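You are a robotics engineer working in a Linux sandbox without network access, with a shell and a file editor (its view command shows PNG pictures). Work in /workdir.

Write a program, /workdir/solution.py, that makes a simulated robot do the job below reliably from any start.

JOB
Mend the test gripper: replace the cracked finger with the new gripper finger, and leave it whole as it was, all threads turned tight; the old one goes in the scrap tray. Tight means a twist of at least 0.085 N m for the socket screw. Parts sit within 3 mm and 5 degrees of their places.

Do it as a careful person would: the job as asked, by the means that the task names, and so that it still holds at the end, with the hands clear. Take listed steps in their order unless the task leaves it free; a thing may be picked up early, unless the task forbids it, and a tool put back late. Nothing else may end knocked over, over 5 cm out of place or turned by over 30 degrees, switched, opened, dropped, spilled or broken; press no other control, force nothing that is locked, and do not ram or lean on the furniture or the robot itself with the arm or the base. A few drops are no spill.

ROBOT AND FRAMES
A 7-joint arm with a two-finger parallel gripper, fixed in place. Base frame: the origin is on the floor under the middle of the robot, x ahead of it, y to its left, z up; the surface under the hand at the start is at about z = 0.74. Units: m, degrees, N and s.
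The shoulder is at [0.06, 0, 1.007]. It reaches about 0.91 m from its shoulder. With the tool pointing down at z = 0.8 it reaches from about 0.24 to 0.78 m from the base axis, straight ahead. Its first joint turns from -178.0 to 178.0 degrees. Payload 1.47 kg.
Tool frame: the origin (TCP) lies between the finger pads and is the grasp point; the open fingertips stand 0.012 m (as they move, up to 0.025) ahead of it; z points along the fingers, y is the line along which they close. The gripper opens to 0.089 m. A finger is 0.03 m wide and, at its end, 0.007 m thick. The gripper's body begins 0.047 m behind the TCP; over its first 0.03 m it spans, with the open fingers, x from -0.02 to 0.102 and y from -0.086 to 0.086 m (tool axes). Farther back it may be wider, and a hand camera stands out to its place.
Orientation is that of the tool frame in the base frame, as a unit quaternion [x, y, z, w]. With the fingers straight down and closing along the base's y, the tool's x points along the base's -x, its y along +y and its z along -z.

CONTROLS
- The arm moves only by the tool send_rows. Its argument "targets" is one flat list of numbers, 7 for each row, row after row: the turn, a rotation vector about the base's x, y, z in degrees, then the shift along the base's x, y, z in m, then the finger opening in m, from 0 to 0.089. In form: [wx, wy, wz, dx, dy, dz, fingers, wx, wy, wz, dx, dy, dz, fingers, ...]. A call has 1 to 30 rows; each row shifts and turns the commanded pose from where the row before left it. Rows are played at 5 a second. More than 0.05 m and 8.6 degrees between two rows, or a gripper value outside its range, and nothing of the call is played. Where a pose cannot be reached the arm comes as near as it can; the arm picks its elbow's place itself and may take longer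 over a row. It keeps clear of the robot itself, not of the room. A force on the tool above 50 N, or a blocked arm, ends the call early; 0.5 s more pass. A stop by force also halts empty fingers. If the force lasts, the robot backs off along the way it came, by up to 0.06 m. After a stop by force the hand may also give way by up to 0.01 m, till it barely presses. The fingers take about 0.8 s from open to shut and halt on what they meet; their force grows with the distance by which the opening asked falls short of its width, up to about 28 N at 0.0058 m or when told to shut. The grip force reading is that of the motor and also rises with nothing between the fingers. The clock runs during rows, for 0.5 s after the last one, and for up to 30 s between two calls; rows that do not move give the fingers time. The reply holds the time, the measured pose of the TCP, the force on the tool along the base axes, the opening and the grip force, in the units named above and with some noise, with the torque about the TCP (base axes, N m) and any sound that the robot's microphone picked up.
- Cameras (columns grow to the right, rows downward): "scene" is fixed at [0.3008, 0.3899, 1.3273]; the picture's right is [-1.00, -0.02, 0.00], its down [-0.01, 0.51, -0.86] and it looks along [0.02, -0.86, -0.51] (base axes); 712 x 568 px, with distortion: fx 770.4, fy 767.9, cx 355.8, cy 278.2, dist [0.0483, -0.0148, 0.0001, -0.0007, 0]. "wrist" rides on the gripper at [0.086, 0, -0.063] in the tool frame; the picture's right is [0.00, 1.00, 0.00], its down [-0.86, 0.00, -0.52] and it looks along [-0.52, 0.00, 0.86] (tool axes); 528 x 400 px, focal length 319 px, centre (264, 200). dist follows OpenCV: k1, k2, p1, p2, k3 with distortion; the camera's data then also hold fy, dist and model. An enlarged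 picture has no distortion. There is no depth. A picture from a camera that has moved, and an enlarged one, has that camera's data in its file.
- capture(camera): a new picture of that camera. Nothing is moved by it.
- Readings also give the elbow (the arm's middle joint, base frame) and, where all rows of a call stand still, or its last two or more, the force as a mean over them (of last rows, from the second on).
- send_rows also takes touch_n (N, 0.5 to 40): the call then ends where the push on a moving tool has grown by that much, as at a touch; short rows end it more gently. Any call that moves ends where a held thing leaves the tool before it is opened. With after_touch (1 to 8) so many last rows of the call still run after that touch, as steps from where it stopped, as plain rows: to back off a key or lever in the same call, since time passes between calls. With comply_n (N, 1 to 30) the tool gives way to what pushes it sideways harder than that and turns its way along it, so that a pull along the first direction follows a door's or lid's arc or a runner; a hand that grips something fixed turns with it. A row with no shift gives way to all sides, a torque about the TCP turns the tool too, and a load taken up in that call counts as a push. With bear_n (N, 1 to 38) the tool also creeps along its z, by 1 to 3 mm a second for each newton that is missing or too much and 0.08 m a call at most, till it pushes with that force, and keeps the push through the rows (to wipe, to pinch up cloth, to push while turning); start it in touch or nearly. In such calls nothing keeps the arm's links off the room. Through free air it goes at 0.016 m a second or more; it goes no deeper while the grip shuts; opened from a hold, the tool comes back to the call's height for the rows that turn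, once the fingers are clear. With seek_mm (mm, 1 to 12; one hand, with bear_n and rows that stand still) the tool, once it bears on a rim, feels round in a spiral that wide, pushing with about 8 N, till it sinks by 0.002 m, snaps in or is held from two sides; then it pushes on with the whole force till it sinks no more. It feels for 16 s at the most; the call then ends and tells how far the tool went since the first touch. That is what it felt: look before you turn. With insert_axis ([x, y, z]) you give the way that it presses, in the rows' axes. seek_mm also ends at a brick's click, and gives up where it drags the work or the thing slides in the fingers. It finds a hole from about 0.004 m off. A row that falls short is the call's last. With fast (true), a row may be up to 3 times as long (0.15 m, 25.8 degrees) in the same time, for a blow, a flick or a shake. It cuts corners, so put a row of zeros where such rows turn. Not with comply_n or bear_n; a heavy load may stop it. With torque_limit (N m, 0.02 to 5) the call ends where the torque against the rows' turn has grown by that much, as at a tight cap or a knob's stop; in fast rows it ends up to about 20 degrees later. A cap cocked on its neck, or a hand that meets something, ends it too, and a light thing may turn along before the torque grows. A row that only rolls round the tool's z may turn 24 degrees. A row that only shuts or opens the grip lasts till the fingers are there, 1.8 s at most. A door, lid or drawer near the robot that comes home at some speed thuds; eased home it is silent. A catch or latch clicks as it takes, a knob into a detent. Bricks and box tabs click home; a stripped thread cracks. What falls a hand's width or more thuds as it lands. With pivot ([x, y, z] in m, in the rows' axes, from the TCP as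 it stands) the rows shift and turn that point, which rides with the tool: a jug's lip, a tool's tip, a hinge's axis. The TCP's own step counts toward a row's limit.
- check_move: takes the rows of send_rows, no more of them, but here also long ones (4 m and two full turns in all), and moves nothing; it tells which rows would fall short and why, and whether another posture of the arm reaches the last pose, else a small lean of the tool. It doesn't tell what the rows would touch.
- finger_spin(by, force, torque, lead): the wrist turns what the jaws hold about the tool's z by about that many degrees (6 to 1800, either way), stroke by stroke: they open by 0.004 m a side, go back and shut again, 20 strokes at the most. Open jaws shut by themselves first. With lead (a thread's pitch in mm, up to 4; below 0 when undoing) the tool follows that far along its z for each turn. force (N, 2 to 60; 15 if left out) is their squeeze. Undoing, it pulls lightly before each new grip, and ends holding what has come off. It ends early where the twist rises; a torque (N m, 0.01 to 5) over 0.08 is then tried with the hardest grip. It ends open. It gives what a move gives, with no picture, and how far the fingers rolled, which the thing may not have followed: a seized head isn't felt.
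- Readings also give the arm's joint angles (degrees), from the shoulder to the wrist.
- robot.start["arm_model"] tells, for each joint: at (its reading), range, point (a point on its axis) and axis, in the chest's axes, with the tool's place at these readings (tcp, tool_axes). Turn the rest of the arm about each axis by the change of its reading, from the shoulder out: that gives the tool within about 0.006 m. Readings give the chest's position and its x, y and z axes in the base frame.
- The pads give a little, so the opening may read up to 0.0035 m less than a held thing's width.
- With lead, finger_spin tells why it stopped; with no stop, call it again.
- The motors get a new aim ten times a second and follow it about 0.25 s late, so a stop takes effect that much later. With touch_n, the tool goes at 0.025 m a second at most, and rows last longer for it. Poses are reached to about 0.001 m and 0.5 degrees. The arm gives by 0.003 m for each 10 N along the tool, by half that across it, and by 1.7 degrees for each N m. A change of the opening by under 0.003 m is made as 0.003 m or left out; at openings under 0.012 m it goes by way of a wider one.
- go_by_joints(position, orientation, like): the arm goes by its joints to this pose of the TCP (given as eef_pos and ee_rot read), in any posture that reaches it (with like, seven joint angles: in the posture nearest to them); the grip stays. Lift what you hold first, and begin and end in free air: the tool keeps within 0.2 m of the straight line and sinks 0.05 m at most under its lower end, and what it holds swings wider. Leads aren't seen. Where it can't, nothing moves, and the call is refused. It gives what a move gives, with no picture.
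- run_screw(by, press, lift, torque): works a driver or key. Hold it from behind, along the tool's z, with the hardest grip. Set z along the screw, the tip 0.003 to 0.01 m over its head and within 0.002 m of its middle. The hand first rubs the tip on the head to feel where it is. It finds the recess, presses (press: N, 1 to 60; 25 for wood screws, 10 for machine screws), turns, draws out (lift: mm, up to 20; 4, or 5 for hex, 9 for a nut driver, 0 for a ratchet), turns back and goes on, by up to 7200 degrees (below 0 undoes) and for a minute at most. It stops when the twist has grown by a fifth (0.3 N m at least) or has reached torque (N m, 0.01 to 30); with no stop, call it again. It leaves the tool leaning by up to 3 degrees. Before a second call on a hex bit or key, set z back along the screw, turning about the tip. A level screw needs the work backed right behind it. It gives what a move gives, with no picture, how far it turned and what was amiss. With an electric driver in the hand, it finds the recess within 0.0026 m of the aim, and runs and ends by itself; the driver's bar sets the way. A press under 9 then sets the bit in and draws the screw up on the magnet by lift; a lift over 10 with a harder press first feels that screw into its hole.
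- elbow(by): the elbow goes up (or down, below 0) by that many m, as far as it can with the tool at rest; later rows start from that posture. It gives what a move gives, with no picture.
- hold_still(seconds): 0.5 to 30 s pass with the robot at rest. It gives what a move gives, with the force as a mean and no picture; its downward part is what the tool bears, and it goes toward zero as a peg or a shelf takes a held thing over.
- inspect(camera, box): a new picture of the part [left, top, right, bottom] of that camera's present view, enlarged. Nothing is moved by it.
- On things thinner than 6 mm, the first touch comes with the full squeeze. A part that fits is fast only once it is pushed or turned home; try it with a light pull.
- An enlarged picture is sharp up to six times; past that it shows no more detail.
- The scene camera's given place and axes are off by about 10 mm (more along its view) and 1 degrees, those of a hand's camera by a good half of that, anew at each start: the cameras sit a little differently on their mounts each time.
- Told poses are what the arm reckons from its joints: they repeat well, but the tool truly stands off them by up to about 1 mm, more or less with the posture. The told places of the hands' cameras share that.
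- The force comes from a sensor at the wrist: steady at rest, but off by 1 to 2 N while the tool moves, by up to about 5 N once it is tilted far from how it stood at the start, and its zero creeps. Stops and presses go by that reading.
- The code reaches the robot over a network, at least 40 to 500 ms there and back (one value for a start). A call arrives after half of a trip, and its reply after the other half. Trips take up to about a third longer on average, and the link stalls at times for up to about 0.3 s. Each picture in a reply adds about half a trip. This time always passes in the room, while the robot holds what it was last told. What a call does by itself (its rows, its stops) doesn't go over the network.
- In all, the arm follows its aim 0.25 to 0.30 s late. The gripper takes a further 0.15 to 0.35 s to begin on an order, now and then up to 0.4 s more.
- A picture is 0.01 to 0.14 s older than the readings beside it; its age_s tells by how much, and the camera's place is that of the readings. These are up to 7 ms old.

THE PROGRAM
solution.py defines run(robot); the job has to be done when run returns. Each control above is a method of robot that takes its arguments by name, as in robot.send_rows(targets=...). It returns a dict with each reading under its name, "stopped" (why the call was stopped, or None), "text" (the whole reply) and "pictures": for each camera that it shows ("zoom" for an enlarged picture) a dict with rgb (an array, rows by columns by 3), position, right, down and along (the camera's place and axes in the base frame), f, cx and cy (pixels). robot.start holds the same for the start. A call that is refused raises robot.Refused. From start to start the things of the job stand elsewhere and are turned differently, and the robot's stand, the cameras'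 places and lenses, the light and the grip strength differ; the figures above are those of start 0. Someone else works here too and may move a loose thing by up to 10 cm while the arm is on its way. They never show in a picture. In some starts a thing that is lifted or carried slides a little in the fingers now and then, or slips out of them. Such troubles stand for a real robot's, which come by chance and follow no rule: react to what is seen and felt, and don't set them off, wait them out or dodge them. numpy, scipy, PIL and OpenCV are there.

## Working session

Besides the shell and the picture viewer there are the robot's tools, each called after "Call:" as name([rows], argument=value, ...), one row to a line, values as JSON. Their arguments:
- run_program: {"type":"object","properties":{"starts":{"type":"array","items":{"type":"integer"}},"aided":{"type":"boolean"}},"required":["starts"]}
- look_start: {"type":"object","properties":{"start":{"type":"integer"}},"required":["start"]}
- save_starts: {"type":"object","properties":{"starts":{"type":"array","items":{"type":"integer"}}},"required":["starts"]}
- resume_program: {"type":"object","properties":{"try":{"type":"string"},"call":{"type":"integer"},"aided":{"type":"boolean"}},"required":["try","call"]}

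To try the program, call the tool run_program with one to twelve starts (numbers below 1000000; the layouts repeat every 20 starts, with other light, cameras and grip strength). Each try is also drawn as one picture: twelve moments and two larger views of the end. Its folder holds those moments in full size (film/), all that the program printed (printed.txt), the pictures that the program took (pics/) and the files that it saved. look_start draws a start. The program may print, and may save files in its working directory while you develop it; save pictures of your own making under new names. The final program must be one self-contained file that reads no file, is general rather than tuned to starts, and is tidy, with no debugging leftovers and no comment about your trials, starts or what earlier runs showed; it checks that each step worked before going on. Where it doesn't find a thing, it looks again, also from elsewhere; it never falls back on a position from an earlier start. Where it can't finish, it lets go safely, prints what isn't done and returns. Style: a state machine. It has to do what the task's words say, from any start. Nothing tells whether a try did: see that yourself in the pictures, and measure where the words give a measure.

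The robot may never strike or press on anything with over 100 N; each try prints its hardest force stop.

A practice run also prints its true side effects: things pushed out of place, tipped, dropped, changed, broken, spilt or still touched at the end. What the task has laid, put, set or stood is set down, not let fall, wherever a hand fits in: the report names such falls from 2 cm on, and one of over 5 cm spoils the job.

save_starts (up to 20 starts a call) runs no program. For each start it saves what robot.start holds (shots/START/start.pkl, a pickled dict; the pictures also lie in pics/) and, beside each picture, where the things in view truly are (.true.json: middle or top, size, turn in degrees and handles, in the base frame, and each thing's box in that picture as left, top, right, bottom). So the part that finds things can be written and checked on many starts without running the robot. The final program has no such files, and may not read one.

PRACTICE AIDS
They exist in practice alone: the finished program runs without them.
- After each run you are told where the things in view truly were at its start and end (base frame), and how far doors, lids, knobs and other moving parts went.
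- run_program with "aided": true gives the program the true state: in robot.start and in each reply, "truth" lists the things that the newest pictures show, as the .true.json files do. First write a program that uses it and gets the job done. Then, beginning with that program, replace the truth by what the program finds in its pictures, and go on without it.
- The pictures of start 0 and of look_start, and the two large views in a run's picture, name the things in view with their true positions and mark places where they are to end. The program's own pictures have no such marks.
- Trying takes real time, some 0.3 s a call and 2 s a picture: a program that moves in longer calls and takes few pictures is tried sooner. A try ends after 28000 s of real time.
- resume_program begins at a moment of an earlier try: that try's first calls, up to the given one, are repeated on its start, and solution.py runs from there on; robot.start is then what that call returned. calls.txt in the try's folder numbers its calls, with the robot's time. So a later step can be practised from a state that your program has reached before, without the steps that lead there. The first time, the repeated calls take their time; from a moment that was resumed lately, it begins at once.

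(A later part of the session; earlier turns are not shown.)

```bash
cd /workdir; cat src/f_find.py src/g_arm.py src/h_zgrips.py
```

```text
# ---------------------------------------------------------------- searching pictures for things

def difference(view, earlier):
    """How much each pixel differs from all near it in an earlier view, leaving out changes of the light."""
    rows, columns = np.indices(view.rgb.shape[:2])
    now = np.log(blur(view.rgb, 0.8) + 12)
    then = np.log(blur(earlier.sample(view.on_level(np.dstack([columns, rows]), BENCH + 0.01)), 0.8) + 12)
    now -= cv2.medianBlur(np.uint8(np.clip((now - then) * 100 + 128, 0, 255)), 51).astype(np.float32) / 100 - 1.28
    near = np.ones((3, 3), np.uint8)
    return np.maximum(now - cv2.dilate(then, near), cv2.erode(then, near) - now).max(-1)


def colour_maps(view):
    """For each kind of colour, a picture from -1 (not that colour) to 1; 0 where the hand is in the way."""
    r, g, b = np.moveaxis(np.log(blur(view.rgb, 0.8) + 12), -1, 0)
    greenness = g - (r + b) / 2
    bench = (greenness > 0.08) & (greenness < 0.2) & (g >= np.median(g) - 0.3)
    if bench.sum() < 500:
        bench = greenness >= np.percentile(greenness, 95)
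    warm, cool, light = (m - np.median(m[bench]) for m in (r - g, b - g, g))
    maps = {"bench": np.minimum((0.065 - np.abs(warm)) / 0.025, (0.2 - np.abs(cool)) / 0.05),
            "red": (warm - 0.5) / 0.1,
            "blue": (b - r - 0.35) / 0.15,
            "dark": (-light - 0.3) / 0.15,
            "cream": np.minimum.reduce([(warm - 0.08) / 0.03, (0.35 - warm) / 0.05, (light + 0.3) / 0.15])}
    if view.earlier:
        bare = np.maximum(np.minimum(maps["bench"], (light + 0.6) / 0.1), maps["red"])
        maps["changed"] = np.minimum((difference(view, view.earlier) - 0.1) / 0.06, 0.5 - 1.5 * bare)
    seen = np.ones(g.shape, np.uint8)
    for part in view.screens:
        corners = part.corners[view.pose.local(part.corners)[:, 2] > 0.01]
        if len(corners) > 2:
            cv2.fillConvexPoly(seen, cv2.convexHull(np.int32(view.project(corners))), 0)
    seen = cv2.erode(seen, np.ones((9, 9), np.uint8))
    return {name: np.float32(np.clip(m, -1, 1) * seen) for name, m in maps.items()}


def find_pattern(views, marks, around, half, step, yaws, allowed=None):
    """Searches level places within `half` of a point for a pattern; gives its frame on the bench and a score up to 1.

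    Each mark is (colour, weight, x range, y range, height over the bench). allowed(points) may rule places out.
    """
    size = int(max(np.hypot(x, y) for _, _, xs, ys, _ in marks for x in xs for y in ys) / step) + 2
    grid = level_grid(Pose([around[0], around[1], BENCH], np.eye(3)), [half + size * step] * 2, step)
    maps, layers = [colour_maps(view) for view in views], {}
    for colour, z in {(mark[0], mark[4]) for mark in marks}:
        layer = sum(view.sample(grid + z * UP, blur(m[colour], 0.3 * step * view.f / (view.pose.p[2] - BENCH)))
                    for view, m in zip(views, maps))
        layers[colour, z] = np.clip(layer, -1, 1)
    places = grid[size:-size, size:-size]
    barred = ~allowed(places) if allowed else np.zeros(places.shape[:2], bool)
    best = (-1.0, Pose.flat(places[0, 0], 0))
    for yaw in yaws:
        kernels = {key: np.zeros((2 * size + 1,) * 2, np.float32) for key in layers}
        for colour, weight, xs, ys, z in marks:
            corners = (box(xs, ys, [0])[[0, 1, 3, 2]] @ turn(UP, yaw).T)[:, :2] / step + size
            area = cv2.fillConvexPoly(np.zeros_like(kernels[colour, z]), np.int32(corners * 16), 1.0, shift=4)
            kernels[colour, z] += weight * area / area.sum()
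        score = sum(cv2.matchTemplate(layers[key], kernels[key], cv2.TM_CCORR) for key in layers)
        score = np.where(barred, -1, blur(score, 1.0) / sum(abs(mark[1]) for mark in marks))
        if score.max() > best[0]:
            best = (float(score.max()), Pose.flat(places.reshape(-1, 3)[score.argmax()], yaw))
    return best[1], best[0]


def search(views, marks, around, half, step, period=360, allowed=None):
    """find_pattern over all headings, and then more finely near the best."""
    rough, _ = find_pattern(views, marks, around, half, step, np.arange(0, period, 10), allowed)
    return find_pattern(views, marks, rough.p, 2 * step, step / 3, rough.yaw + np.arange(-8, 9, 2), allowed)

# ---------------------------------------------------------------- the arm and its camera

class Arm:
    """Moves the tool. Raises when a move ends in a way that was not asked for."""

    def __init__(self, robot):
        self.robot, start, model = robot, robot.start, robot.start["arm_model"]
        chest = Pose(start["chest position"], np.transpose(start["chest axes"]))
        self.joints = list(zip(chest(np.array(model["point"])), np.array(model["axis"]) @ chest.R.T, model["at"]))
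        self.limits = np.transpose(model["range"])
        self.shoulder = np.array([*self.joints[0][0][:2], self.joints[1][0][2]])
        self.home = chest * Pose(model["tcp"], Rotation.from_matrix(np.transpose(model["tool_axes"])).as_matrix())
        self.opening = min(OPEN, start["finger_gap"])
        self.held_width = None
        self.gearing = 1.0      # the tool's turn for each degree of the wrist; the elbow makes up the rest
        self.note(start)

    def note(self, reply, aim=None):
        """Takes in a reply. Rows start from the commanded pose, so that is kept track of beside the measured one."""
        self.pose = Pose(reply["eef_pos"], Rotation.from_quat(reply["ee_rot"]).as_matrix())
        self.gap, self.torque, self.elbow = reply["finger_gap"], reply["wrist_torque"], np.array(reply["elbow"])
        self.upper_arm, self.wrist = reply["joint angles"][2], reply["joint angles"][6]
        if aim is None or np.linalg.norm(aim.p - self.pose.p) > 0.0015:
            self.aim = self.pose
        else:
            halfway = Rotation.from_rotvec(turn_between(aim.R, self.pose.R) / 2, degrees=True).as_matrix()
            self.aim = Pose((aim.p + self.pose.p) / 2, halfway @ aim.R)

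    def play(self, steps, **options):
        """Plays steps of (turn, shift); tells whether a stop that was asked for ended them."""
        if len(steps) > 30:
            return self.play(steps[:30], **options) or self.play(steps[30:], **options)
        targets = [float(value) for spin, shift in steps for value in (*spin, *shift, self.opening)]
        reply, aim = self.robot.send_rows(targets=targets, **options), self.aim
        for spin, shift in steps:
            aim = Pose(aim.p + shift, Rotation.from_rotvec(spin, degrees=True).as_matrix() @ aim.R)
        stop = reply["stopped"] or ""
        self.note(reply, None if stop or "bear_n" in options else aim)
        if self.held_width and ("left the tool" in stop or self.gap < self.held_width - 0.0035):
            raise Dropped("it slipped out of the fingers")
        if "out of reach" in reply["text"]:
            raise Trouble("a pose was out of reach")
        if stop and "asked" not in stop:
            raise Bumped(stop)
        return bool(stop)

    def bearing(self, point):
        return heading(np.asarray(point) - self.shoulder)

    def within_reach(self, pose):
        """A pose, drawn in towards the robot if the arm is too short for it."""
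        wrist = pose(0, 0, -WRIST_BACK) - self.shoulder
        outward, beyond = unit(wrist * [1, 1, 0]), np.hypot(*wrist[:2]) - np.sqrt(STRETCH ** 2 - wrist[2] ** 2)
        if beyond < -0.04:
            return pose
        nearer = (pose.shifted(-by * outward) for by in max(0.0, beyond) + np.arange(0, 0.05, 0.004))
        return first(nearer, lambda pose: self.posture(pose.shifted(0.002 * outward)) is not None) or pose

    def path(self, start, goal, step):
        """Poses along a straight line, one for each row; the wrist turns the way that keeps it in its range."""
        swing = wrap(goal.yaw - start.yaw)
        if abs(swing) > 8:
            before, after = self.bearing(start.p), self.bearing(goal.p)
            wound = self.wrist if start is self.aim else 0
            swing = wrap(after - before) - wrap(after - goal.yaw) + wound + wrap(before - start.yaw - wound)
        lean = turn(UP, -start.yaw) @ start.R
        tilt = turn_between(lean, turn(UP, -goal.yaw) @ goal.R)
        rows = max(np.linalg.norm(goal.p - start.p) / step, (abs(swing) + np.linalg.norm(tilt)) / 7.5, 1)
        poses = [Pose(start.p + share * (goal.p - start.p), turn(UP, start.yaw + share * swing)
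                      @ Rotation.from_rotvec(share * tilt, degrees=True).as_matrix() @ lean)
                 for share in np.linspace(0, 1, int(np.ceil(rows)) + 1)]
        return [self.within_reach(pose) for pose in poses]

    def move(self, *goals, step=0.03, touch=None):
        """Goes straight from pose to pose; with touch (N), tells whether it met something on the way."""
        poses = [self.aim]
        for goal in goals:
            poses += self.path(poses[-1], goal, step)[1:]
        steps = [(turn_between(a.R, b.R), b.p - a.p) for a, b in zip(poses, poses[1:])]
        return self.play(steps, **({"touch_n": touch} if touch else {}))

    def shift(self, by, step=0.02, touch=None):
        return self.move(self.aim.shifted(by), step=step, touch=touch)

    def probe(self, aside, down):
        """Steps aside, goes down to a touch, and backs off it."""
        rows, still = int(down / 0.003) + 1, np.zeros(3)
        steps = [(still, aside)] + [(still, -down / rows * UP)] * rows + [(still, BACK_OFF * UP)]
        return self.play(steps, touch_n=3, after_touch=1)

    def settle(self, goal, point=(0, 0, 0)):
        """Goes to a pose nearby, bringing a point of the tool frame as exactly as the joints' steps allow."""
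        self.move(goal, step=0.02)
        for _ in range(4):
            miss = (goal(point) - self.pose(point)) * [1, 1, 0]
            if np.linalg.norm(miss) < 0.0005:
                break
            self.shift(0.7 * miss)

    def twist(self, degrees, per_row, **options):
        """Turns about the vertical, anticlockwise from above; rows over 8 degrees need an upright tool."""
        rows, wrist = int(np.ceil(abs(degrees) / per_row)) or 1, self.wrist
        axis = UP if per_row <= 8 else -self.aim.R[:, 2]
        stopped = self.play([(axis * degrees / rows, np.zeros(3))] * rows, **options)
        if abs(self.wrist - wrist) > 140 and not stopped:
            self.gearing = float(np.clip(abs(degrees / (self.wrist - wrist)), 1, 1.08))
        return stopped

    def wrist_room(self, sense):
        """How far the tool can still turn, anticlockwise (+1) or clockwise (-1)."""
        return (WRIST_LIMIT + sense * self.wrist) * self.gearing

    def sides(self):
        """Left (+1) and right (-1), first the side to which the hand is turned."""
        return sorted((1, -1), key=lambda side: side * self.wrist)

    def grip(self, width):
        """Shuts the hand; tells whether it then holds something of that width."""
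        self.opening = SHUT
        self.play([(np.zeros(3), np.zeros(3))])
        self.held_width = width if -0.003 < self.gap - width < 0.002 else None
        return self.held_width is not None

    def open(self, opening):
        self.opening, self.held_width = opening, None
        if abs(self.gap - opening) > 0.003:
            self.play([(np.zeros(3), np.zeros(3))])

    def raise_elbow(self):
        """Brings the elbow back up if it has wandered to the side; the tool stays."""
        side = unit(np.cross(UP, self.pose(0, 0, -WRIST_BACK) - self.shoulder))
        if abs((self.elbow - self.shoulder) @ side) > 0.05:
            self.note(self.robot.elbow(by=0.3))

    def unwind(self, goal):
        """Goes to a pose high over the bench, ending with the elbow up and the forearm untwisted."""
        for stages_left in range(4, 0, -1):
            self.raise_elbow()
            self.play([(np.zeros(3), (goal.p - self.aim.p) / stages_left / 5)] * 5)
        bearing = self.bearing(goal.p)
        like = [bearing, 0.0, 0.0, 105.0, 0.0, 75.0, wrap(bearing - goal.yaw)]
        self.note(self.robot.go_by_joints(position=goal.p.tolist(), like=like,
                                          orientation=Rotation.from_matrix(goal.R).as_quat().tolist()))

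    def posture(self, goal):
        """Joint angles that reach a pose with the elbow up, or None."""
        bearing = self.bearing(goal.p)
        angles = np.array([bearing, 10, 0, 115, 0, 55, wrap(bearing - goal.yaw)])
        ease = np.array([1, 1, 0.1, 1, 1, 1, 1])
        for _ in range(25):
            link, axes = Pose(np.zeros(3), np.eye(3)), []
            for (point, axis, zero), angle in zip(self.joints, angles):
                axes.append((link(point), link.R @ axis))
                swing = turn(axis, angle - zero)
                link = link * Pose(point - swing @ point, swing)
            tool = link * self.home
            miss = np.r_[goal.p - tool.p, 0.3 * np.radians(turn_between(tool.R, goal.R))]
            if np.linalg.norm(miss) < 0.0005:
                return angles
            slopes = np.column_stack([np.r_[np.cross(axis, tool.p - point), 0.3 * axis] for point, axis in axes]) * ease
            change = np.degrees(slopes.T @ np.linalg.solve(slopes @ slopes.T + 1e-4 * np.eye(6), miss)) * ease
            angles = np.clip(angles + change * min(1, 25 / np.abs(change).max()), *self.limits)
        return None

    def reaches(self, *goals):
        """Whether the poses can be taken with some reach to spare and the wrist well away from lying straight."""
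        for goal in goals:
            angles = self.posture(goal.shifted(turn(UP, self.bearing(goal.p)) @ [0.006, 0, 0]))
            if angles is None or angles[5] < 10 or abs(angles[4]) > 75 or abs(angles[6]) > WRIST_LIMIT - 1:
                return False
        return True


class Eye:
    """The hand's camera."""

    def __init__(self, robot, arm):
        self.robot, self.arm = robot, arm
        self.whole = View(robot.start["pictures"]["wrist"])
        self.mount = arm.pose.inverse() * self.whole.told
        self.error = np.zeros(6)

    @property
    def pose(self):
        return (self.arm.pose * self.mount).nudged(self.error)

    def look(self, at=None, width=None):
        """A new view: the whole picture, or an enlarged one that spans `width` at a point."""
        if at is None:
            picture = self.robot.capture(camera="wrist")["pictures"]["wrist"]
        else:
            self.whole.pose = self.pose
            full = np.array(self.whole.rgb.shape[1::-1])
            size = full * np.clip(width / self.whole.pose.local(at)[2] * self.whole.f / full[0], 1 / 6, 0.95)
            corner = np.clip(self.whole.project(at) - size / 2, 0, full - size)
            frame = [int(value) for value in (*corner, *(corner + size))]
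            picture = self.robot.inspect(camera="wrist", box=frame)["pictures"]["zoom"]
        view = View(picture, self.error)
        view.screens = [Part(None, self.arm.pose(corners)) for corners in hand_shape(self.arm.gap)[:6]]
        return view

# ---------------------------------------------------------------- ways of holding things

KEY_GRIP = Pose([0, 0, KEY_LENGTH], np.diag([1.0, -1.0, -1.0]))    # the usual hold: tool frame in the key's frame
SCREW_GRIPS = dict(zip(HOLES, (-0.003, 0.002)))     # where along the pads each screw is held, clear of its neighbours
ANY_PITCH = (0, 20, 45, -20)


def standing(pose, degrees):
    return pose.R[2, 2] > np.cos(np.radians(degrees))


def levelled(rod, up=UP):
    """The pose of a screw or the key, rolled about its own axis so that its x axis is level."""
    x = np.cross(rod.R[:, 2], up) + 0.01 * rod.R[:, 0]
    return Pose(rod.p, np.column_stack([unit(x), np.cross(rod.R[:, 2], unit(x)), rod.R[:, 2]]))


def key_grip(key, flip=0, pitch=0):
    """The tool's pose for holding the key by its handle."""
    return key * KEY_GRIP * Pose(np.zeros(3), turn(UP, flip) @ turn([0, 1, 0], pitch))


def handle_grips(key, yaw):
    """All such poses, the upright ones first, and of those the one that heads nearest to yaw."""
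    flips = sorted((0, 180), key=lambda flip: abs(wrap(key.yaw + flip - yaw)))
    return [key_grip(key, flip, pitch) for pitch in (0, 10, 15, 20, 25, -10) for flip in flips]


def finger_grip(finger, x=-0.041, flip=0, pitch=0):
    """The tool's pose for holding a finger by its sides, high enough to clear the channel's walls."""
    tips = finger(x, 0, 0.01) + (PAD * abs(np.sin(np.radians(pitch))) - (0.003 if x < -0.027 else 0.006)) * UP
    return holding(tips, (0, 0, FINGERTIP), finger.yaw + flip, pitch)


def screw_grip(finger, x):
    """The tool's pose for holding a screw that stands free in a finger's hole."""
    return holding(finger(x, 0, TANG + 0.0012), (SCREW_GRIPS[x], 0, FINGERTIP), finger.yaw)


def pinches(points, yaws, width, inset, pitches=ANY_PITCH):
    """Grips (pose, width) on some points, `inset` from the pads' edges. Pitched pads use their lower corner."""
    return [(holding(point, (x, 0, FINGERTIP - inset), yaw + flip, pitch), width) for pitch in pitches
            for x in ((0, inset - PAD, PAD - inset) if pitch == 0 else [np.sign(pitch) * (inset - PAD)])
            for point, yaw, flip in product(points, yaws, (0, 180))]


def finger_grips(finger):
    spots = (-0.041, -0.01, 0.012) if abs(finger.R[2, 2]) > 0.7 else (-0.041, -0.055, -0.03)
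    return [(finger_grip(finger, x, flip, pitch), FINGER_WIDTH)
            for pitch, x, flip in product((0, 15, 30), spots, (0, 180))]


def raising_key_grips(key):
    """Grips with which the key can be stood up."""
    if standing(key, 45):
        return [(pose, HANDLE_WIDTH) for pose in handle_grips(key, 0)]
    return pinches([key(0, 0, 0.054)], [key.yaw + 90], SHAFT_WIDTH, 0.005, (45, 55, 35))


def moving_key_grips(key):
    """Grips with which the key can at least be moved: on its shaft, and along and across its handle."""
    def off_the_neck(grip):
        x, _, z = grip[0].local(key(0, 0, KEY_LENGTH - 0.021))
        return abs(x) > PAD + 0.003 or z > FINGERTIP + 0.005

    shaft = [key(0, 0, z) for z in (0.05, 0.058, 0.04, 0.03, 0.02, 0.01, 0.004)]
    ends = [key(x, 0, KEY_LENGTH) for x in (-0.024, 0.024)]
    return (list(filter(off_the_neck, pinches(shaft, [key.yaw + 90], SHAFT_WIDTH, 0.005)))
            + pinches([key(0, 0, KEY_LENGTH)], [key.yaw + 90], HANDLE_LENGTH, 0.008)
            + pinches(ends, [key.yaw], HANDLE_HEIGHT, 0.006, [0])[:4] * int(abs(key.R[2, 2]) < 0.4))


def raising_screw_grips(screw):
    """Grips with which a screw can be stood up."""
    head = screw(0, 0, SCREW_LENGTH - HEAD / 4)
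    if standing(screw, 20):
        return pinches([head], range(0, 180, 15), HEAD_WIDTH, 0.005, [0])[:24]
    return pinches([head], [screw.yaw + 90], HEAD_WIDTH, 0.004, (65, 60))


def moving_screw_grips(screw):
    """Grips with which a screw can at least be moved: across it, or from end to end."""
    if abs(screw.R[2, 2]) > 0.9:
        return pinches([screw(0, 0, 0.005)], range(0, 180, 30), SHANK_WIDTH, 0.005)
    return (pinches([screw(0, 0, SCREW_LENGTH - HEAD / 2)], [screw.yaw + 90], HEAD_WIDTH, 0.004)
            + pinches([screw(0, 0, SCREW_LENGTH / 2)], [screw.yaw], SCREW_LENGTH, 0.0035, (0, 15, -15)))
```

```bash
cd /workdir; sed -n 1,300p src/h_place.py
```

```text
# ---------------------------------------------------------------- the things on the bench

# Spots round a hole at which a tip feels for it, the nearest first.
HOPS = [np.zeros(3)] + [radius * turn(UP, angle)[0] for radius, start in ((0.0016, 0), (0.0028, 30), (0.0034, 0))
                        for angle in start + np.array([0, 180, 60, 240, 120, 300])]


class Thing:
    """A thing with its looks, its pose as last known, and a word for where it is."""

    def __init__(self, name, place, shape, marks=None, fall=None, bulk=None):
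        self.name, self.place, self.shape, self.marks, self.fall = name, place, shape, marks, fall
        self.bulk = bulk        # the room that it takes up, if that is less than its shape shows
        self.pose = None
        self.fell_at = None     # where to start searching for it, if that pose no longer holds
        self.tried = []         # where it has been searched for since it was last held
        self.fumbles = 0

    def lose(self, fell_at=None):
        self.place, self.fell_at = "unknown", fell_at

    @property
    def corners(self):
        return np.concatenate([part.corners for part in self.shape])

    def solids(self, pose):
        return [Part(None, pose(part.corners)) for part in self.bulk or self.shape if part.walls is not None]

    def lying(self, point, yaw, roll):
        """Its pose when it lies rolled about its x axis, with its middle over a point and its foot level with that."""
        R = turn(UP, yaw) @ turn([1, 0, 0], roll)
        middle = R @ (self.corners.min(0) + self.corners.max(0)) / 2
        return Pose(point - [*middle[:2], (self.corners @ R[2]).min()], R)


def cloud(boxes):
    """Points all over the faces of the box that bounds each set of corners."""
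    points = []
    for low, high in ((corners.min(0), corners.max(0)) for corners in boxes):
        grid = box(*(np.linspace(a, b, int((b - a) / 0.005) + 2) for a, b in zip(low, high)))
        points.append(grid[np.any((grid == low) | (grid == high), axis=1)])
    return np.concatenate(points)


def along_sight(eye, pose, z):
    """A pose moved along the line on which it is seen, to where it has a given z."""
    return Pose(eye + (pose.p - eye) * (z - eye[2]) / (pose.p - eye)[2], pose.R)


class Skyline:
    """How high things reach over each square millimetre of the bench, with some room round them."""

    def __init__(self, things, room=ROOM):
        self.middle, heights = things[0].pose.p[:2], np.full((1000, 1000), BENCH, np.float32)
        solids = [thing.pose(part.corners) for thing in things for part in thing.bulk or thing.shape]
        for corners in sorted(solids, key=lambda corners: corners[:, 2].max()):
            cv2.fillConvexPoly(heights, cv2.convexHull(self.cells(corners)), float(corners[:, 2].max()))
        disc = cv2.getStructuringElement(cv2.MORPH_ELLIPSE, (2 * round(room * 1000) + 1,) * 2)
        self.heights = cv2.dilate(heights, disc)

    def cells(self, points):
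        return np.int32((points[:, :2] - self.middle) * 1000 + 500.5)

    def headroom(self, points):
        columns, rows = np.clip(self.cells(points), 0, 999).T
        return float(np.min(points[:, 2] - self.heights[rows, columns]))


class Workplace:
    """What is known of the bench, with the moves and looks that all steps share."""

    def __init__(self, robot):
        self.robot = robot
        self.arm = Arm(robot)
        self.eye = Eye(robot, self.arm)
        self.gripper = Thing("the test gripper", "bench", gripper_shape(), GRIPPER_MARKS)
        self.leaflet = Thing("the leaflet", "bench", leaflet_shape([LEAFLET_FRONT] * LEAFLET_STRIPS))
        self.tray = Thing("the scrap tray", "bench", tray_shape(), TRAY_MARKS, bulk=tray_bulk())
        self.block = Thing("the key's block", "bench", block_shape(), BLOCK_MARKS)
        self.key = Thing("the hex key", "block", key_shape(), fall=KEY_FALL)
        self.old = Thing("the cracked finger", "channel", finger_shape(None), fall=FINGER_FALL)
        self.new = Thing("the new finger", "bench", finger_shape("blue"), FINGER_MARKS, FINGER_FALL)
        self.screws = {x: Thing(f"the {side} screw", "seated", screw_shape(), fall=SCREW_FALL)
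                       for x, side in zip(HOLES, ("front", "rear"))}
        self.things = [self.gripper, self.leaflet, self.tray, self.block, self.key, self.old, self.new,
                       *self.screws.values()]
        self.held = None        # the thing in the hand
        self.hold = None        # its pose in the tool frame
        self.misses = 0         # how many steps in a row have failed with that hold
        self.earlier = [None, None]

    @property
    def frame(self):
        return self.gripper.pose

    @property
    def seat(self):
        """A finger's pose in the channel."""
        return self.frame.shifted(CHANNEL * UP)

    def others(self, *but):
        return [thing for thing in self.things if thing.pose is not None and thing not in (self.held, *but)]

    def screws_that_are(self, *places):
        return [x for x, screw in self.screws.items() if screw.place in places]

    # ---- moving

    def past_wall(self, pose, points):
        """How far the wrist, or some points of the tool frame, would come too near the wall."""
        wrist = self.frame.local(pose(0, 0, -WRIST_BACK))[1] - WRIST_RADIUS
        return max(0.0, WALL - min(wrist, self.frame.local(pose(points))[:, 1].min()))

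    def fitting(self, opening, *but, room=ROOM):
        """A test of whether the arm reaches some poses with the hand clear of all things but some."""
        def clear(pose):
            return skyline.headroom(pose(hand)) > -0.002 and not self.past_wall(pose, hand)

        skyline, hand = Skyline(self.others(*but), room), cloud(hand_shape(opening))
        return lambda *poses: all(map(clear, poses)) and self.arm.reaches(*poses)

    def access(self, thing):
        """A sieve for grips (pose, width) on a thing: it yields those that the hand gets to, with the play it has."""
        fitting = cache(lambda opening, room: self.fitting(opening, thing, room=room))
        return lambda grips: ((pose, width, play) for play, room in ((PLAY, ROOM), (SNUG, ROOM / 2))
                              for pose, width in grips if fitting(width + play, room)(pose, pose.shifted(0.04 * UP)))

    def route(self, goal):
        """Poses that lead to a goal: straight, or by way of an upright tool if the wrist cannot follow that."""
        start = self.arm.aim
        poses = self.arm.path(start, goal, 0.02)
        if max(start.R[2, 2], goal.R[2, 2]) > -0.97 and not self.arm.reaches(*poses[1:-1:2]):
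            ways = [start, *(Pose(pose.p, tool_down(pose.yaw)) for pose in (start, goal)), goal]
            poses = [pose for a, b in zip(ways, ways[1:]) for pose in self.arm.path(a, b, 0.02)]
        return poses

    def travel(self, goal):
        """Goes to a pose in free air, lifting the hand and what it holds over whatever is in between."""
        skyline, points = Skyline(self.others()), cloud(hand_shape(self.arm.gap))
        if self.held:
            points = np.r_[points, self.hold(cloud([part.corners for part in self.held.shape]))]
        poses = [pose.shifted(self.past_wall(pose, points) * self.frame.R[:, 1]) for pose in self.route(goal)]
        lifts = np.array([max(0.0, HOVER - 0.001 - skyline.headroom(pose(points))) for pose in poses])
        heights = np.array([pose.p[2] for pose in poses]) + lifts
        heights = np.maximum.reduce([heights, np.r_[heights[1:], 0] * (np.r_[lifts[1:], 0] > 0),
                                     np.r_[0, heights[:-1]] * (np.r_[0, lifts[:-1]] > 0)])
        heights = np.minimum(np.maximum.accumulate(heights), np.maximum.accumulate(heights[::-1])[::-1])
        self.follow([Pose([*pose.p[:2], z], pose.R) for pose, z in zip(poses, heights)] + [goal])

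    def follow(self, poses):
        """Goes along poses in stages, each too short for the elbow to wander to the wall."""
        def safe_rows():
            return int((self.frame.local(self.arm.elbow)[1] - ELBOW_LIMIT) / ELBOW_DRIFT)

        while poses:
            rows = max(4, safe_rows())
            self.arm.move(*poses[:rows])
            poses = poses[rows:]
            if not self.held or safe_rows() < 4:
                self.arm.raise_elbow()

    def spread(self, opening):
        """Sets the empty hand's opening, first rising if there is no room for that."""
        lack = HOVER - Skyline(self.others()).headroom(self.arm.pose(cloud(hand_shape(opening))))
        if lack > 0.003:
            self.arm.shift(lack * UP)
        self.arm.open(opening)

    def tool_for(self, pose):
        """Where the tool has to be for the held thing to take a pose."""
        return pose * self.hold.inverse()

    def held_pose(self):
        return self.arm.pose * self.hold

    def grasp(self, thing, width):
        """Shuts the hand on a thing; the pads bring it to their middle and square it up."""
        opening = self.arm.opening
        if not self.arm.grip(width):
            thing.lose()
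            self.arm.open(opening)
            raise Trouble(f"the fingers did not get hold of {thing.name}")
        hold = self.arm.pose.inverse() * thing.pose
        middle = UP * (KEY_LENGTH if thing is self.key else thing.corners[:, 2].max() / 2)
        across = max(np.r_[hold.R.T, -hold.R.T], key=lambda axis: axis[1])
        squared = Rotation.from_rotvec(np.cross(across, [0, 1, 0])).as_matrix() @ hold.R
        self.hold = Pose(hold(middle) * [1, 0, 1] - squared @ middle, squared)
        self.held, self.misses = thing, 0
        thing.place, thing.fumbles, thing.tried = "hand", 0, []

    def take(self, thing, grip, width, play=PLAY):
        """Comes down on a thing by feel and grasps it."""
        thing.fumbles += 1
        self.spread(width + play)
        self.travel(grip.shifted(0.04 * UP))
        self.arm.settle(grip.shifted(0.02 * UP))
        if self.arm.move(grip, step=0.004, touch=4) and self.arm.pose.p[2] > grip.p[2] + 0.005:
            thing.lose()
            self.arm.shift(0.02 * UP)
            raise Trouble(f"the fingers met something on their way to {thing.name}")
        self.grasp(thing, width)

    def lift(self, height, stuck="unknown"):
        """Lifts the held thing by feel. If it does not come, it is left, and its place is named so."""
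        thing = self.held
        if self.arm.shift(height * UP, step=0.005, touch=9):
            self.release(thing.pose)
            thing.place = stuck
            raise Trouble(f"{thing.name} is stuck")

    def let_go(self, pose, opening):
        """Opens the hand on the held thing, which should then have some pose."""
        thing, self.held = self.held, None
        thing.pose = pose
        thing.lose()
        self.arm.open(opening)

    def release(self, pose):
        self.let_go(pose, self.arm.gap + SNUG)
        self.arm.shift(-0.05 * self.arm.pose.R[:, 2])

    def lay(self, pose, rest=None):
        """Lowers the held thing by feel towards a pose, and lets go."""
        self.travel(self.tool_for(pose.shifted(0.02 * UP)))
        self.arm.shift(-0.035 * UP, step=0.003, touch=3)
        self.release(rest or pose)

    def settle(self, pose):
        self.arm.settle(self.tool_for(pose), self.hold.p)

    def probe(self, pose, under):
        """Lowers the held thing towards a pose and up to `under` below it; gives the height at which it touched."""
        way = pose.p - self.held_pose().p
        self.arm.probe(way * [1, 1, 0], under - way[2])
        return self.held_pose().p[2] - BACK_OFF - pose.p[2]

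    def sink(self, mouth, depth, hops):
        """Lowers the held thing's tip into a hole, feeling round if it lands beside it; tells whether it went in.

        If it did not, the touches have at least shown how far the tip stands out of the hand.
        """
        self.settle(mouth.shifted(HOVER * UP))
        along, landed = turn(UP, self.arm.pose.yaw), 0.0
        for hop in HOPS[:hops]:
            level = self.probe(mouth.shifted(along @ hop), depth + 0.002)
            if level < max(-0.0025, landed - 0.006):
                return True
            landed = level
        self.hold = self.arm.pose.inverse() * self.held_pose().shifted(-landed * UP)
        return False

    def free_spots(self, thing, good=lambda rest: True):
        """Some free places nearby where a thing would lie `good`, each as (point, heading, roll)."""
        def free(rest):
            ground = rest(body) * [1, 1, 0] + (BENCH + 0.001) * UP
            return self.on_bench(ground) and skyline.headroom(ground) > 0 and good(rest)

        skyline, fall = Skyline(self.others(thing)), thing.fall
        body = cloud([np.r_[thing.corners - fall.margin, thing.corners + fall.margin]])
        near = self.arm.pose.p if thing.place in ("hand", "slipped") else thing.pose.p
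        points = [self.frame(x, y, 0) for x in np.arange(-0.17, 0.05, 0.03) for y in np.arange(-0.23, 0.2, 0.03)]
        spots = product(sorted(points, key=lambda point: np.linalg.norm(point - near)),
                        self.frame.yaw + np.arange(-180, 180, 30), {rest for _, rest in fall.layings})
        return list(islice((spot for spot in spots if free(thing.lying(*spot))), 100))

    def laying(self, thing, hold, width, spots):
        """A thing's poses when let go and at rest, on the first of some spots where a hold allows that, or None."""
        fits, hand = self.fitting(width + SNUG, thing), np.concatenate(hand_shape(width))
        for roll, rest_roll in thing.fall.layings:
            if (thing.lying(0.004 * UP, 0, roll) * hold.inverse())(hand)[:, 2].min() > 0:
                for point, yaw, _ in (spot for spot in spots if spot[2] == rest_roll):
                    pose = thing.lying(point, yaw, roll)
                    if fits(*(pose.shifted(z * UP) * hold.inverse() for z in (0.004, 0.04))):
                        return pose, thing.lying(point, yaw, rest_roll)
        return None

    # ---- looking

    def look(self, at=None, width=None):
        """A view in which the held thing counts as part of the hand."""
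        view = self.eye.look(at, width)
        if self.held:
            view.screens += self.held.solids(self.held_pose())
        return view

    def overview(self):
        """Two views of the whole work area."""
        if not self.held:
            self.spread(OPEN)
        views = []
        for side, earlier in zip((0.03, -0.14), self.earlier):
            self.travel(Pose(self.frame(-0.05, side, 0.31), tool_down(self.frame.yaw, 28)))
            views.append(self.look())
            views[-1].earlier = earlier
        return views

    def review(self):
        """An overview in which whatever has been moved on the bench is found again."""
        views = self.overview()
```

```bash
cd /workdir; sed -n 300,490p src/h_place.py; cat src/i_key.py
```

```text
        views = self.overview()
        for thing in (self.tray, self.block, self.new):
            if thing.place == "bench" and self.fit_flat(views, thing.shape, thing.pose, 0.003)[1] < 0.55:
                self.find(thing, views)
        return views

    def glance(self):
        """Looks over the bench, and keeps the views to tell later what has changed."""
        self.earlier = self.review()

    def on_bench(self, points):
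        return np.all(self.frame.local(points)[:, :2] > (BENCH_EDGE, WALL))

    def beside(self, points):
        """Which points lie off the test gripper's plate."""
        return np.any(np.abs(self.frame.local(points)[..., :2] - [0.014, 0.034]) > [0.12, 0.08], axis=-1)

    def find(self, thing, views):
        """Searches views for a thing that stands on the bench."""
        with_key = thing is self.block and self.key.place == "block"
        marks = thing.marks + STOWED_KEY_MARKS * with_key
        rough, score = search(views, marks, self.frame.p, 0.32, 0.0025, 360, self.beside)
        if score < 0.5:
            raise Trouble(f"{thing.name} is not to be seen")
        ways = [rough, Pose.flat(rough.p, rough.yaw + 180)] if thing is self.block and not with_key else [rough]
        thing.pose, _ = max((self.fit_flat(views, thing.shape, way, 0.005) for way in ways), key=lambda fit: fit[1])
        if with_key:
            self.key.pose = self.key_at_rest()

    def see_leaflet(self, views):
        """Finds the leaflet's foot: where the bare bench ends behind the test gripper and the key's block."""
        grid = level_grid(Pose(self.frame(LEAFLET_FRONT + 0.03, 0, 0), self.frame.R), (0.03, 0.3), 0.003)
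        bare = sum(view.sample(grid, colour_maps(view)["bench"]) for view in views) + 0.05
        fronts = [LEAFLET_FRONT + 0.003 * min(map(run_end, strip)) for strip in np.array_split(bare, LEAFLET_STRIPS)]
        self.leaflet.shape = leaflet_shape(np.maximum(fronts, self.frame.local(self.block.pose.p)[0] + 0.06))

    def key_at_rest(self):
        yaw = self.frame.yaw + wrap(self.block.pose.yaw + 90 - self.frame.yaw, 180)
        return Pose.flat(self.block.pose(KEY_HOLE, 0, KEY_REST), yaw)

    @staticmethod
    def fit_flat(views, shape, guess, reach):
        return fit_shape(views, shape, lambda x: guess.nudged([0, 0, x[0], x[1], x[2], 0]), 3, reach)

    def confirm(self, thing, middle, width, measure=True):
        """Looks at a thing from close by. If it is not where it was, it is searched for and the step starts anew."""
        pose, share = self.fit_flat([self.look(thing.pose(middle), width)], thing.shape, thing.pose, 0.004)
        if share < (0.55 if measure else 0.3):
            self.find(thing, self.overview())
            raise Trouble(f"{thing.name} was not where it had been")
        if measure:
            thing.pose = pose

    def face(self, point, side):
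        """Brings the open hand to where it sees a point from close by, from the left (+1) or the right (-1)."""
        angles = ((60, 0), (40, 0), (70, 20), (40, 20), (20, 0), (20, 30), (10, 45), (-10, 0))
        stances = (holding(point, ahead, self.arm.bearing(point) + side * yaw, pitch)
                   for ahead in ((0.01, 0, 0.13), (0.01, 0, 0.19), (0.01, 0.06, 0.15)) for yaw, pitch in angles)
        self.spread(OPEN)
        self.travel(sure(first(stances, self.fitting(OPEN))))

    def borne(self, thing, margin):
        """A test of whether a thing could rest in a pose, neither floating nor sunk into the bench."""
        skyline, body = Skyline(self.others(thing)), cloud([part.corners for part in thing.shape])
        return lambda pose: skyline.headroom(pose(body)) < margin and pose(thing.corners)[:, 2].min() > BENCH - margin

    def spot(self, thing):
        """Searches the bench for a fallen thing, first near where it was lost; gives poses that it may have there."""
        def allowed(points):
            apart = [np.linalg.norm(points[..., :2] - point[:2], axis=-1) > 0.012 for point in barred]
            in_tray = np.all(np.abs(self.tray.pose.local(points)[..., :2]) < (0.085, 0.06), axis=-1)
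            return np.all(apart + [~in_tray | (thing is not self.key)], axis=0)

        views, fall, borne = self.review(), thing.fall, self.borne(thing, 0.016)
        misleading = {self.key: self.tray.solids(self.tray.pose), self.old: self.old.solids(self.seat)}
        for view in views:
            view.screens += misleading.get(thing, [])
        if thing.marks and not thing.tried:
            upright, score = search(views, thing.marks, self.frame.p, 0.32, 0.0025, 360, self.beside)
            if score > 0.6:
                return [upright]
        barred = thing.tried + [self.new.pose(x, 0, 0) for x in self.screws_that_are("new finger")]
        if fall is SCREW_FALL:
            barred += [self.frame(x, 0, 0) for x in HOLES]
            barred += [other.pose(fall.middle) for other in self.others(thing) if other.fall is fall]
        turns = [turn(UP, yaw) @ turn([0, 1, 0], tilt) @ turn([1, 0, 0], roll)
                 for yaw, tilt, roll in product(fall.yaws, fall.tilts, fall.rolls)]
        patches = [(z, ringed(fall.colour, fall.half, 0.007, z))
                   for z in np.arange(0.006, 0.13 if thing is self.key else 0.065, 0.008)]
        for radius in (0.09, 0.3):
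            finds = [(*search(views, marks, thing.fell_at, radius, 0.0025, 180, allowed), z) for z, marks in patches]
            for patch, score, z in sorted(finds, key=lambda find: find[2] - find[1]):
                poses = list(filter(borne, (patch * Pose(z * UP - R @ fall.middle, R) for R in turns)))
                if score > 0.55 and poses:
                    return poses
        thing.fell_at, thing.tried = None, []
        raise Trouble(f"{thing.name} is not to be seen")

    def locate(self, thing):
        """Measures a thing in whatever pose: where it should be, or else wherever it shows on the bench."""
        fall, fallen = thing.fall, thing.fell_at is not None
        starts = self.spot(thing) if fallen else [thing.pose]
        point = starts[0](fall.middle)
        thing.tried += [point] * fallen
        views = []
        for side in self.arm.sides():
            self.face(point, side)
            views.append(self.look(point, fall.span))
        for view, other in product(views, self.others(thing, self.leaflet)):
            view.screens += other.solids(other.pose)
        parts = [Part(part.look or "steel", part.corners) for part in thing.shape]
        rounds = 6 if fallen or fall is not SCREW_FALL else 2
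        pose, share = fit_freely(views, parts, starts, rounds, self.borne(thing, 0.006))
        if share < (0.7 if fallen else 0.6):
            thing.lose(thing.fell_at if fallen else point)
            raise Trouble(f"{thing.name} is not where it seemed to be")
        thing.pose = pose

    # ---- measuring the key, and what the hand holds

    def fit_held(self, views, starts, stiffness, reach):
        """Fits the held thing from some holds on. It can slide along the pads: x and z, weighed by their stiffness."""
        prior = np.array([0.5, 0.02, 0.5, stiffness[0], 0.5, stiffness[1]])
        places = [lambda x, start=start: self.arm.pose.nudged(x) * start for start in starts]
        pose, share = fit_best(views, self.held.shape, places, 6, reach, lambda x: prior * x)
        if share < 0.4:
            raise Trouble(f"{self.held.name} cannot be made out in the hand")
        return self.arm.pose.inverse() * pose

    def slid(self, slides):
        """The hold after each of some slides (x, z, turn)."""
        return [Pose([x, 0, z], turn([0, 1, 0], angle)) * self.hold for x, z, angle in slides]

    def match_handle(self, view, holds):
        """Takes on the hold that a view shows, of some that bring the key's handle ever farther up in the picture."""
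        edge = [0.0268 * np.sign(self.hold.R[0, 0]), 0, KEY_LENGTH - 0.0078]
        redness = cue(view.sample(self.arm.pose([[hold([edge])[0] for hold in holds]])), "red")[0]
        hold = holds[run_end(redness - 0.5)]
        if np.linalg.norm(hold([edge]) - self.hold([edge])) > 0.002:
            self.hold = hold

    def see_key_lean(self):
        """Measures how the held key leans in the jaws while a socket keeps its tip in place."""
        leans = [turn([0, 1, 0], angle) for angle in np.arange(20, -20, -0.1)]
        self.match_handle(self.eye.look(), [Pose(self.hold.p, lean @ self.hold.R) for lean in leans])

    def see_held_key(self):
        """Measures the held key against a plain background: first its handle, then the end of its dark shaft."""
        view, down = self.eye.look(), -self.arm.pose.R[2]
        self.match_handle(view, [self.hold.shifted(slide * down) for slide in np.arange(-0.015, 0.035, 0.0001)])
        handle = Pose(self.hold(0, 0, KEY_LENGTH), np.eye(3))
        holds = [Pose(handle.p, turn([0, 1, 0], angle)) * handle.inverse() * self.hold
                 for angle in np.arange(-20, 20, 0.1)]
        tips = np.array([hold.p for hold in holds]) + np.array([[[0, y, 0]] for y in (0, -0.006, 0.006)])
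        dark = cue(view.sample(self.arm.pose(tips)), "dark")
        shaft = np.clip(dark[0] - dark[1:].max(0), 0, 0.4)
        hold = holds[40 + np.correlate(shaft, np.repeat([1, -1], 40)).argmax()]
        self.hold = self.fit_held([view, self.eye.look(self.arm.pose(hold.p), 0.05)], [hold], (2, 2), 0.002)

    def see_standing_key(self, tip, sunk):
        """Measures how the key stands whose tip is sunk into something at a known point."""
        def fit(leans):
            places = [lambda x, lean=lean: upright.nudged([*(x[:2] + lean), x[2], 0, 0, x[3]]) for lean in leans]
            return fit_best(views, shape, places, 4, 0.004, lambda x: 2 * x[3:])

        views, upright = [self.eye.look()], Pose.flat(tip, self.key.pose.yaw)
        shape = self.key.shape + [Part(None, prism(0.006, (-0.002, sunk + 0.004), 8))]
        pose, share = fit([(0, 0)])
        if share < 0.7:
            pose, share = fit(product(np.linspace(-0.3, 0.3, 11), repeat=2))
        if share < 0.55:
            self.key.lose(tip)
            raise Trouble("the key does not stand where it was left")
        self.key.pose = Pose(tip, pose.R)
        return self.key.pose

    def gauge_key(self, yaw):
        """Finds the held key's tip by a look, and by a touch on the finger between the screws."""
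        skyline, disc = Skyline(self.others()), prism(0.012, [0.001], 8)
        grounds = [self.frame(x, y, 0) for y in (-0.068, -0.09) for x in (0, 0.025, -0.025, 0.05, -0.05, 0.075)]
        ground = max(grounds, key=lambda point: skyline.headroom(point + disc) > 0)
        sight = self.tool_for(Pose.flat(np.zeros(3), yaw))(self.eye.mount.p)
        self.travel(self.tool_for(Pose.flat(ground + sight * 0.068 / sight[2], yaw)))
        self.see_held_key()
        spot = Pose.flat(self.frame(0, 0, CHANNEL + TANG), yaw)
        self.travel(self.tool_for(spot.shifted((HEAD + FREE + HOVER) * UP)))
        self.arm.shift(-(HEAD + FREE + 2 * HOVER) * UP, step=0.003, touch=3)
        tip = self.held_pose()
        slide = tip.p[2] - spot.p[2]
        tip = tip.shifted(-slide * UP) if slide > 0.0025 else along_sight(self.eye.pose.p, tip, spot.p[2])
        self.hold = self.arm.pose.inverse() * tip

# ---------------------------------------------------------------- working the screws with the key

UNDO, DO_UP = 1, -1     # senses of turning, anticlockwise from above


class Driver:
    """Turns a screw stroke by stroke. Between strokes the key stands in the socket while the hand swings back."""

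    def __init__(self, work, screw, sense):
        self.work, self.arm, self.screw, self.sense = work, work.arm, screw, sense
        self.top = screw.pose(0, 0, SCREW_LENGTH)
        self.loose = self.top[2] > SEAT + 0.3 * FREE
        self.deepest = min(0.008, self.top[2] - SEAT + HEAD - 0.0006)     # any deeper, and the tip is beside the head
        self.low, self.high = self.offsets()
        self.turned = 0.0

    def socket(self):
        """Where the key's tip should be by now."""
        top = np.clip(self.top[2] + self.sense * self.turned / 360 * PITCH, SEAT, SEAT + FREE)
        return np.array([*self.top[:2], top - SOCKET])

    def key_yaw(self, offset):
        """The key's heading when the tool heads some degrees off straight out."""
        return self.arm.bearing(self.top) + offset - self.work.hold.yaw

    def offsets(self):
        """The ends of the longest run of tool headings at which the key can stand upright on the screw."""
        fits, runs = self.work.fitting(HANDLE_WIDTH), [[]]
        for offset in range(-150, 151, 15):
            if fits(self.work.tool_for(Pose.flat(self.top, self.key_yaw(offset)))):
                runs[-1].append(offset)
            else:
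                runs.append([])
        run = max(runs, key=len)
        if len(run) < 6:
            raise Trouble("there is no room to turn the key")
        return run[0], run[-1]

    def aim(self, yaw):
        """Brings the tip over the screw, and measures the head from there."""
        work = self.work
        work.travel(work.tool_for(Pose.flat(self.top + HOVER * UP, yaw)))
        view, guess = work.look(self.top, 0.04), Pose(self.top - SCREW_LENGTH * UP, np.eye(3))
        screw, share = fit_shape([view], screw_shape()[:1], lambda d: guess.shifted([*d, 0]), 2, 0.002)
        if share > 0.6:
            self.top = screw(0, 0, SCREW_LENGTH)

    def room(self, way):
        """How far the key can turn one way, in the hold in which it has been brought."""
        return min(self.high + self.arm.wrist if way > 0 else -self.arm.wrist - self.low, self.arm.wrist_room(way))

    def swing(self, degrees):
        """Turns the key about its tip while pressing it down; tells whether the twist rose."""
        pivot = self.work.held_pose().p - self.arm.pose.p
        return self.arm.twist(degrees, 7.5, bear_n=4, insert_axis=[0, 0, -1], pivot=pivot.tolist(), torque_limit=0.12)

    def feel(self):
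        """Presses the key on and turns it to and fro, until it has sunk in and drives; gives how deep it is."""
        self.arm.play([(np.zeros(3), np.zeros(3))] * 4, bear_n=4, insert_axis=[0, 0, -1])
        way, depth = DO_UP if self.room(DO_UP) > 60 else UNDO, 0.0
        for _ in range(6):
            way, sunk = way if self.room(way) > 30 else -way, depth > 0.0027
            stiff = self.swing(way * min(40 if sunk else 75, self.room(way)))
            depth = self.top[2] - self.work.held_pose().p[2]
            if stiff or sunk or not 0.0006 < depth < self.deepest:
                break
        return depth

    def enter(self):
        """Sets the key into the socket. A loose screw is at once turned as far as the hand goes."""
        work, far_end = self.work, self.low if self.sense == UNDO else self.high
        yaw = self.key_yaw(far_end if self.loose else np.clip(-self.arm.wrist, self.low, self.high))
        work.gauge_key(yaw)
        self.aim(yaw)
        for hop in HOPS[:7]:
            work.settle(Pose.flat(self.top + 0.7 * hop + 0.008 * UP, yaw))
            depth = self.feel()
            if 0.0027 < depth < self.deepest:
                self.top[2] -= max(0.0, depth - 0.0045)
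                if self.loose:
                    self.swing(self.sense * self.room(self.sense))
                    self.count(abs(self.arm.wrist + far_end))
                return
            self.arm.shift(0.012 * UP)
            if not -0.001 < depth < 0.0027:
                break
            work.travel(work.tool_for(Pose.flat(self.top + HOVER * UP, yaw)))
        self.screw.fumbles += 1
        raise Trouble(f"the key did not go into {self.screw.name}")

    def count(self, degrees):
        self.turned += degrees
        self.screw.pose = Pose(self.socket() + (SOCKET - SCREW_LENGTH) * UP, self.screw.pose.R)

    def let_go(self):
        """Leaves the key standing and raises the hand clear of it."""
        self.work.let_go(self.work.held_pose(), OPEN)
        self.arm.move(Pose(self.socket() + (KEY_LENGTH + 0.03) * UP, tool_down(self.arm.pose.yaw)))

    def regrip(self, skew):
        """Takes hold of the handle as far back as the wrist goes; the closing jaws may turn it by up to `skew`."""
        work, arm, sense = self.work, self.arm, self.sense
        self.let_go()

        def swing_back():
            room = arm.wrist_room(-sense)
            ahead = (sense * (arm.pose.yaw - work.key.pose.yaw) - room) % 180
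            back = room if ahead <= skew else room - (180 - ahead)
            if abs(back) > 3:
                arm.twist(-sense * back, 24)

        swing_back()
        key = work.see_standing_key(self.socket(), SOCKET)
        leaning = not standing(key, 3.5)
        skew = 4 if leaning else skew
        swing_back()
        upright = Pose.flat(self.socket(), key.yaw + wrap(arm.pose.yaw - key.yaw, 180))
        if leaning:
            grip = key_grip(key, wrap(arm.pose.yaw - upright.yaw))
            arm.move(grip.nudged([0, 0, 0, 0, 0, -0.03]), grip, step=0.01)
            work.grasp(work.key, HANDLE_WIDTH)
            arm.move(work.tool_for(upright), step=0.004)
        else:
            arm.move(Pose(self.socket() + KEY_LENGTH * UP, tool_down(arm.pose.yaw)), step=0.015)
            work.key.pose = upright.nudged([0, -key.R[2, 0], 0, 0, 0, 0])
            work.grasp(work.key, HANDLE_WIDTH)
        self.turned += sense * wrap(upright.yaw - key.yaw)

    def stroke(self, degrees, per_row, limit):
        """Turns by so much at most, as far as the wrist goes; tells whether the twist rose by `limit` before."""
        wrist, degrees = self.arm.wrist, min(degrees, self.arm.wrist_room(self.sense))
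        stiff = self.arm.twist(self.sense * degrees, per_row, bear_n=3, torque_limit=limit)
        self.count(abs(self.arm.wrist - wrist) * self.arm.gearing)
        return stiff

    def undo(self):
        """Runs the screw out; tells whether it is free.

        A screw that is nearly free would not hold the key up. So the last stroke begins well before that, and the key
        is not let go at all in a screw that is loose already.
        """
        needed = (SEAT + FREE - self.top[2]) / PITCH * 360 + 50
        while needed - self.turned > 230 and not self.loose:
            self.regrip(26)
            room = self.arm.wrist_room(UNDO)
            if self.stroke(max(20, room - 180) if 50 < needed - self.turned - room < 180 else room, 24, 0.6):
                raise Trouble(f"{self.screw.name} does not turn")
        return self.turned >= needed

    def do_up(self):
        """Runs the screw in, more gently near its seat, and then pulls it tight."""
        brisk = (self.top[2] - SEAT) / PITCH * 360 - 450
        while self.turned < brisk + 1800:
            early = self.turned < brisk
            self.regrip(26 if early else 4)
            if self.stroke(360, 24 if early else 12, 0.12):
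                for _ in range(8):
                    if abs(self.arm.torque[2]) < TIGHT and self.arm.wrist_room(self.sense) > 0:
                        self.arm.twist(self.sense * 4, 4)
                if abs(self.arm.torque[2]) >= TIGHT:
                    self.arm.twist(-self.sense * 6, 6)
                    return True
        raise Trouble(f"{self.screw.name} does not come tight")
```

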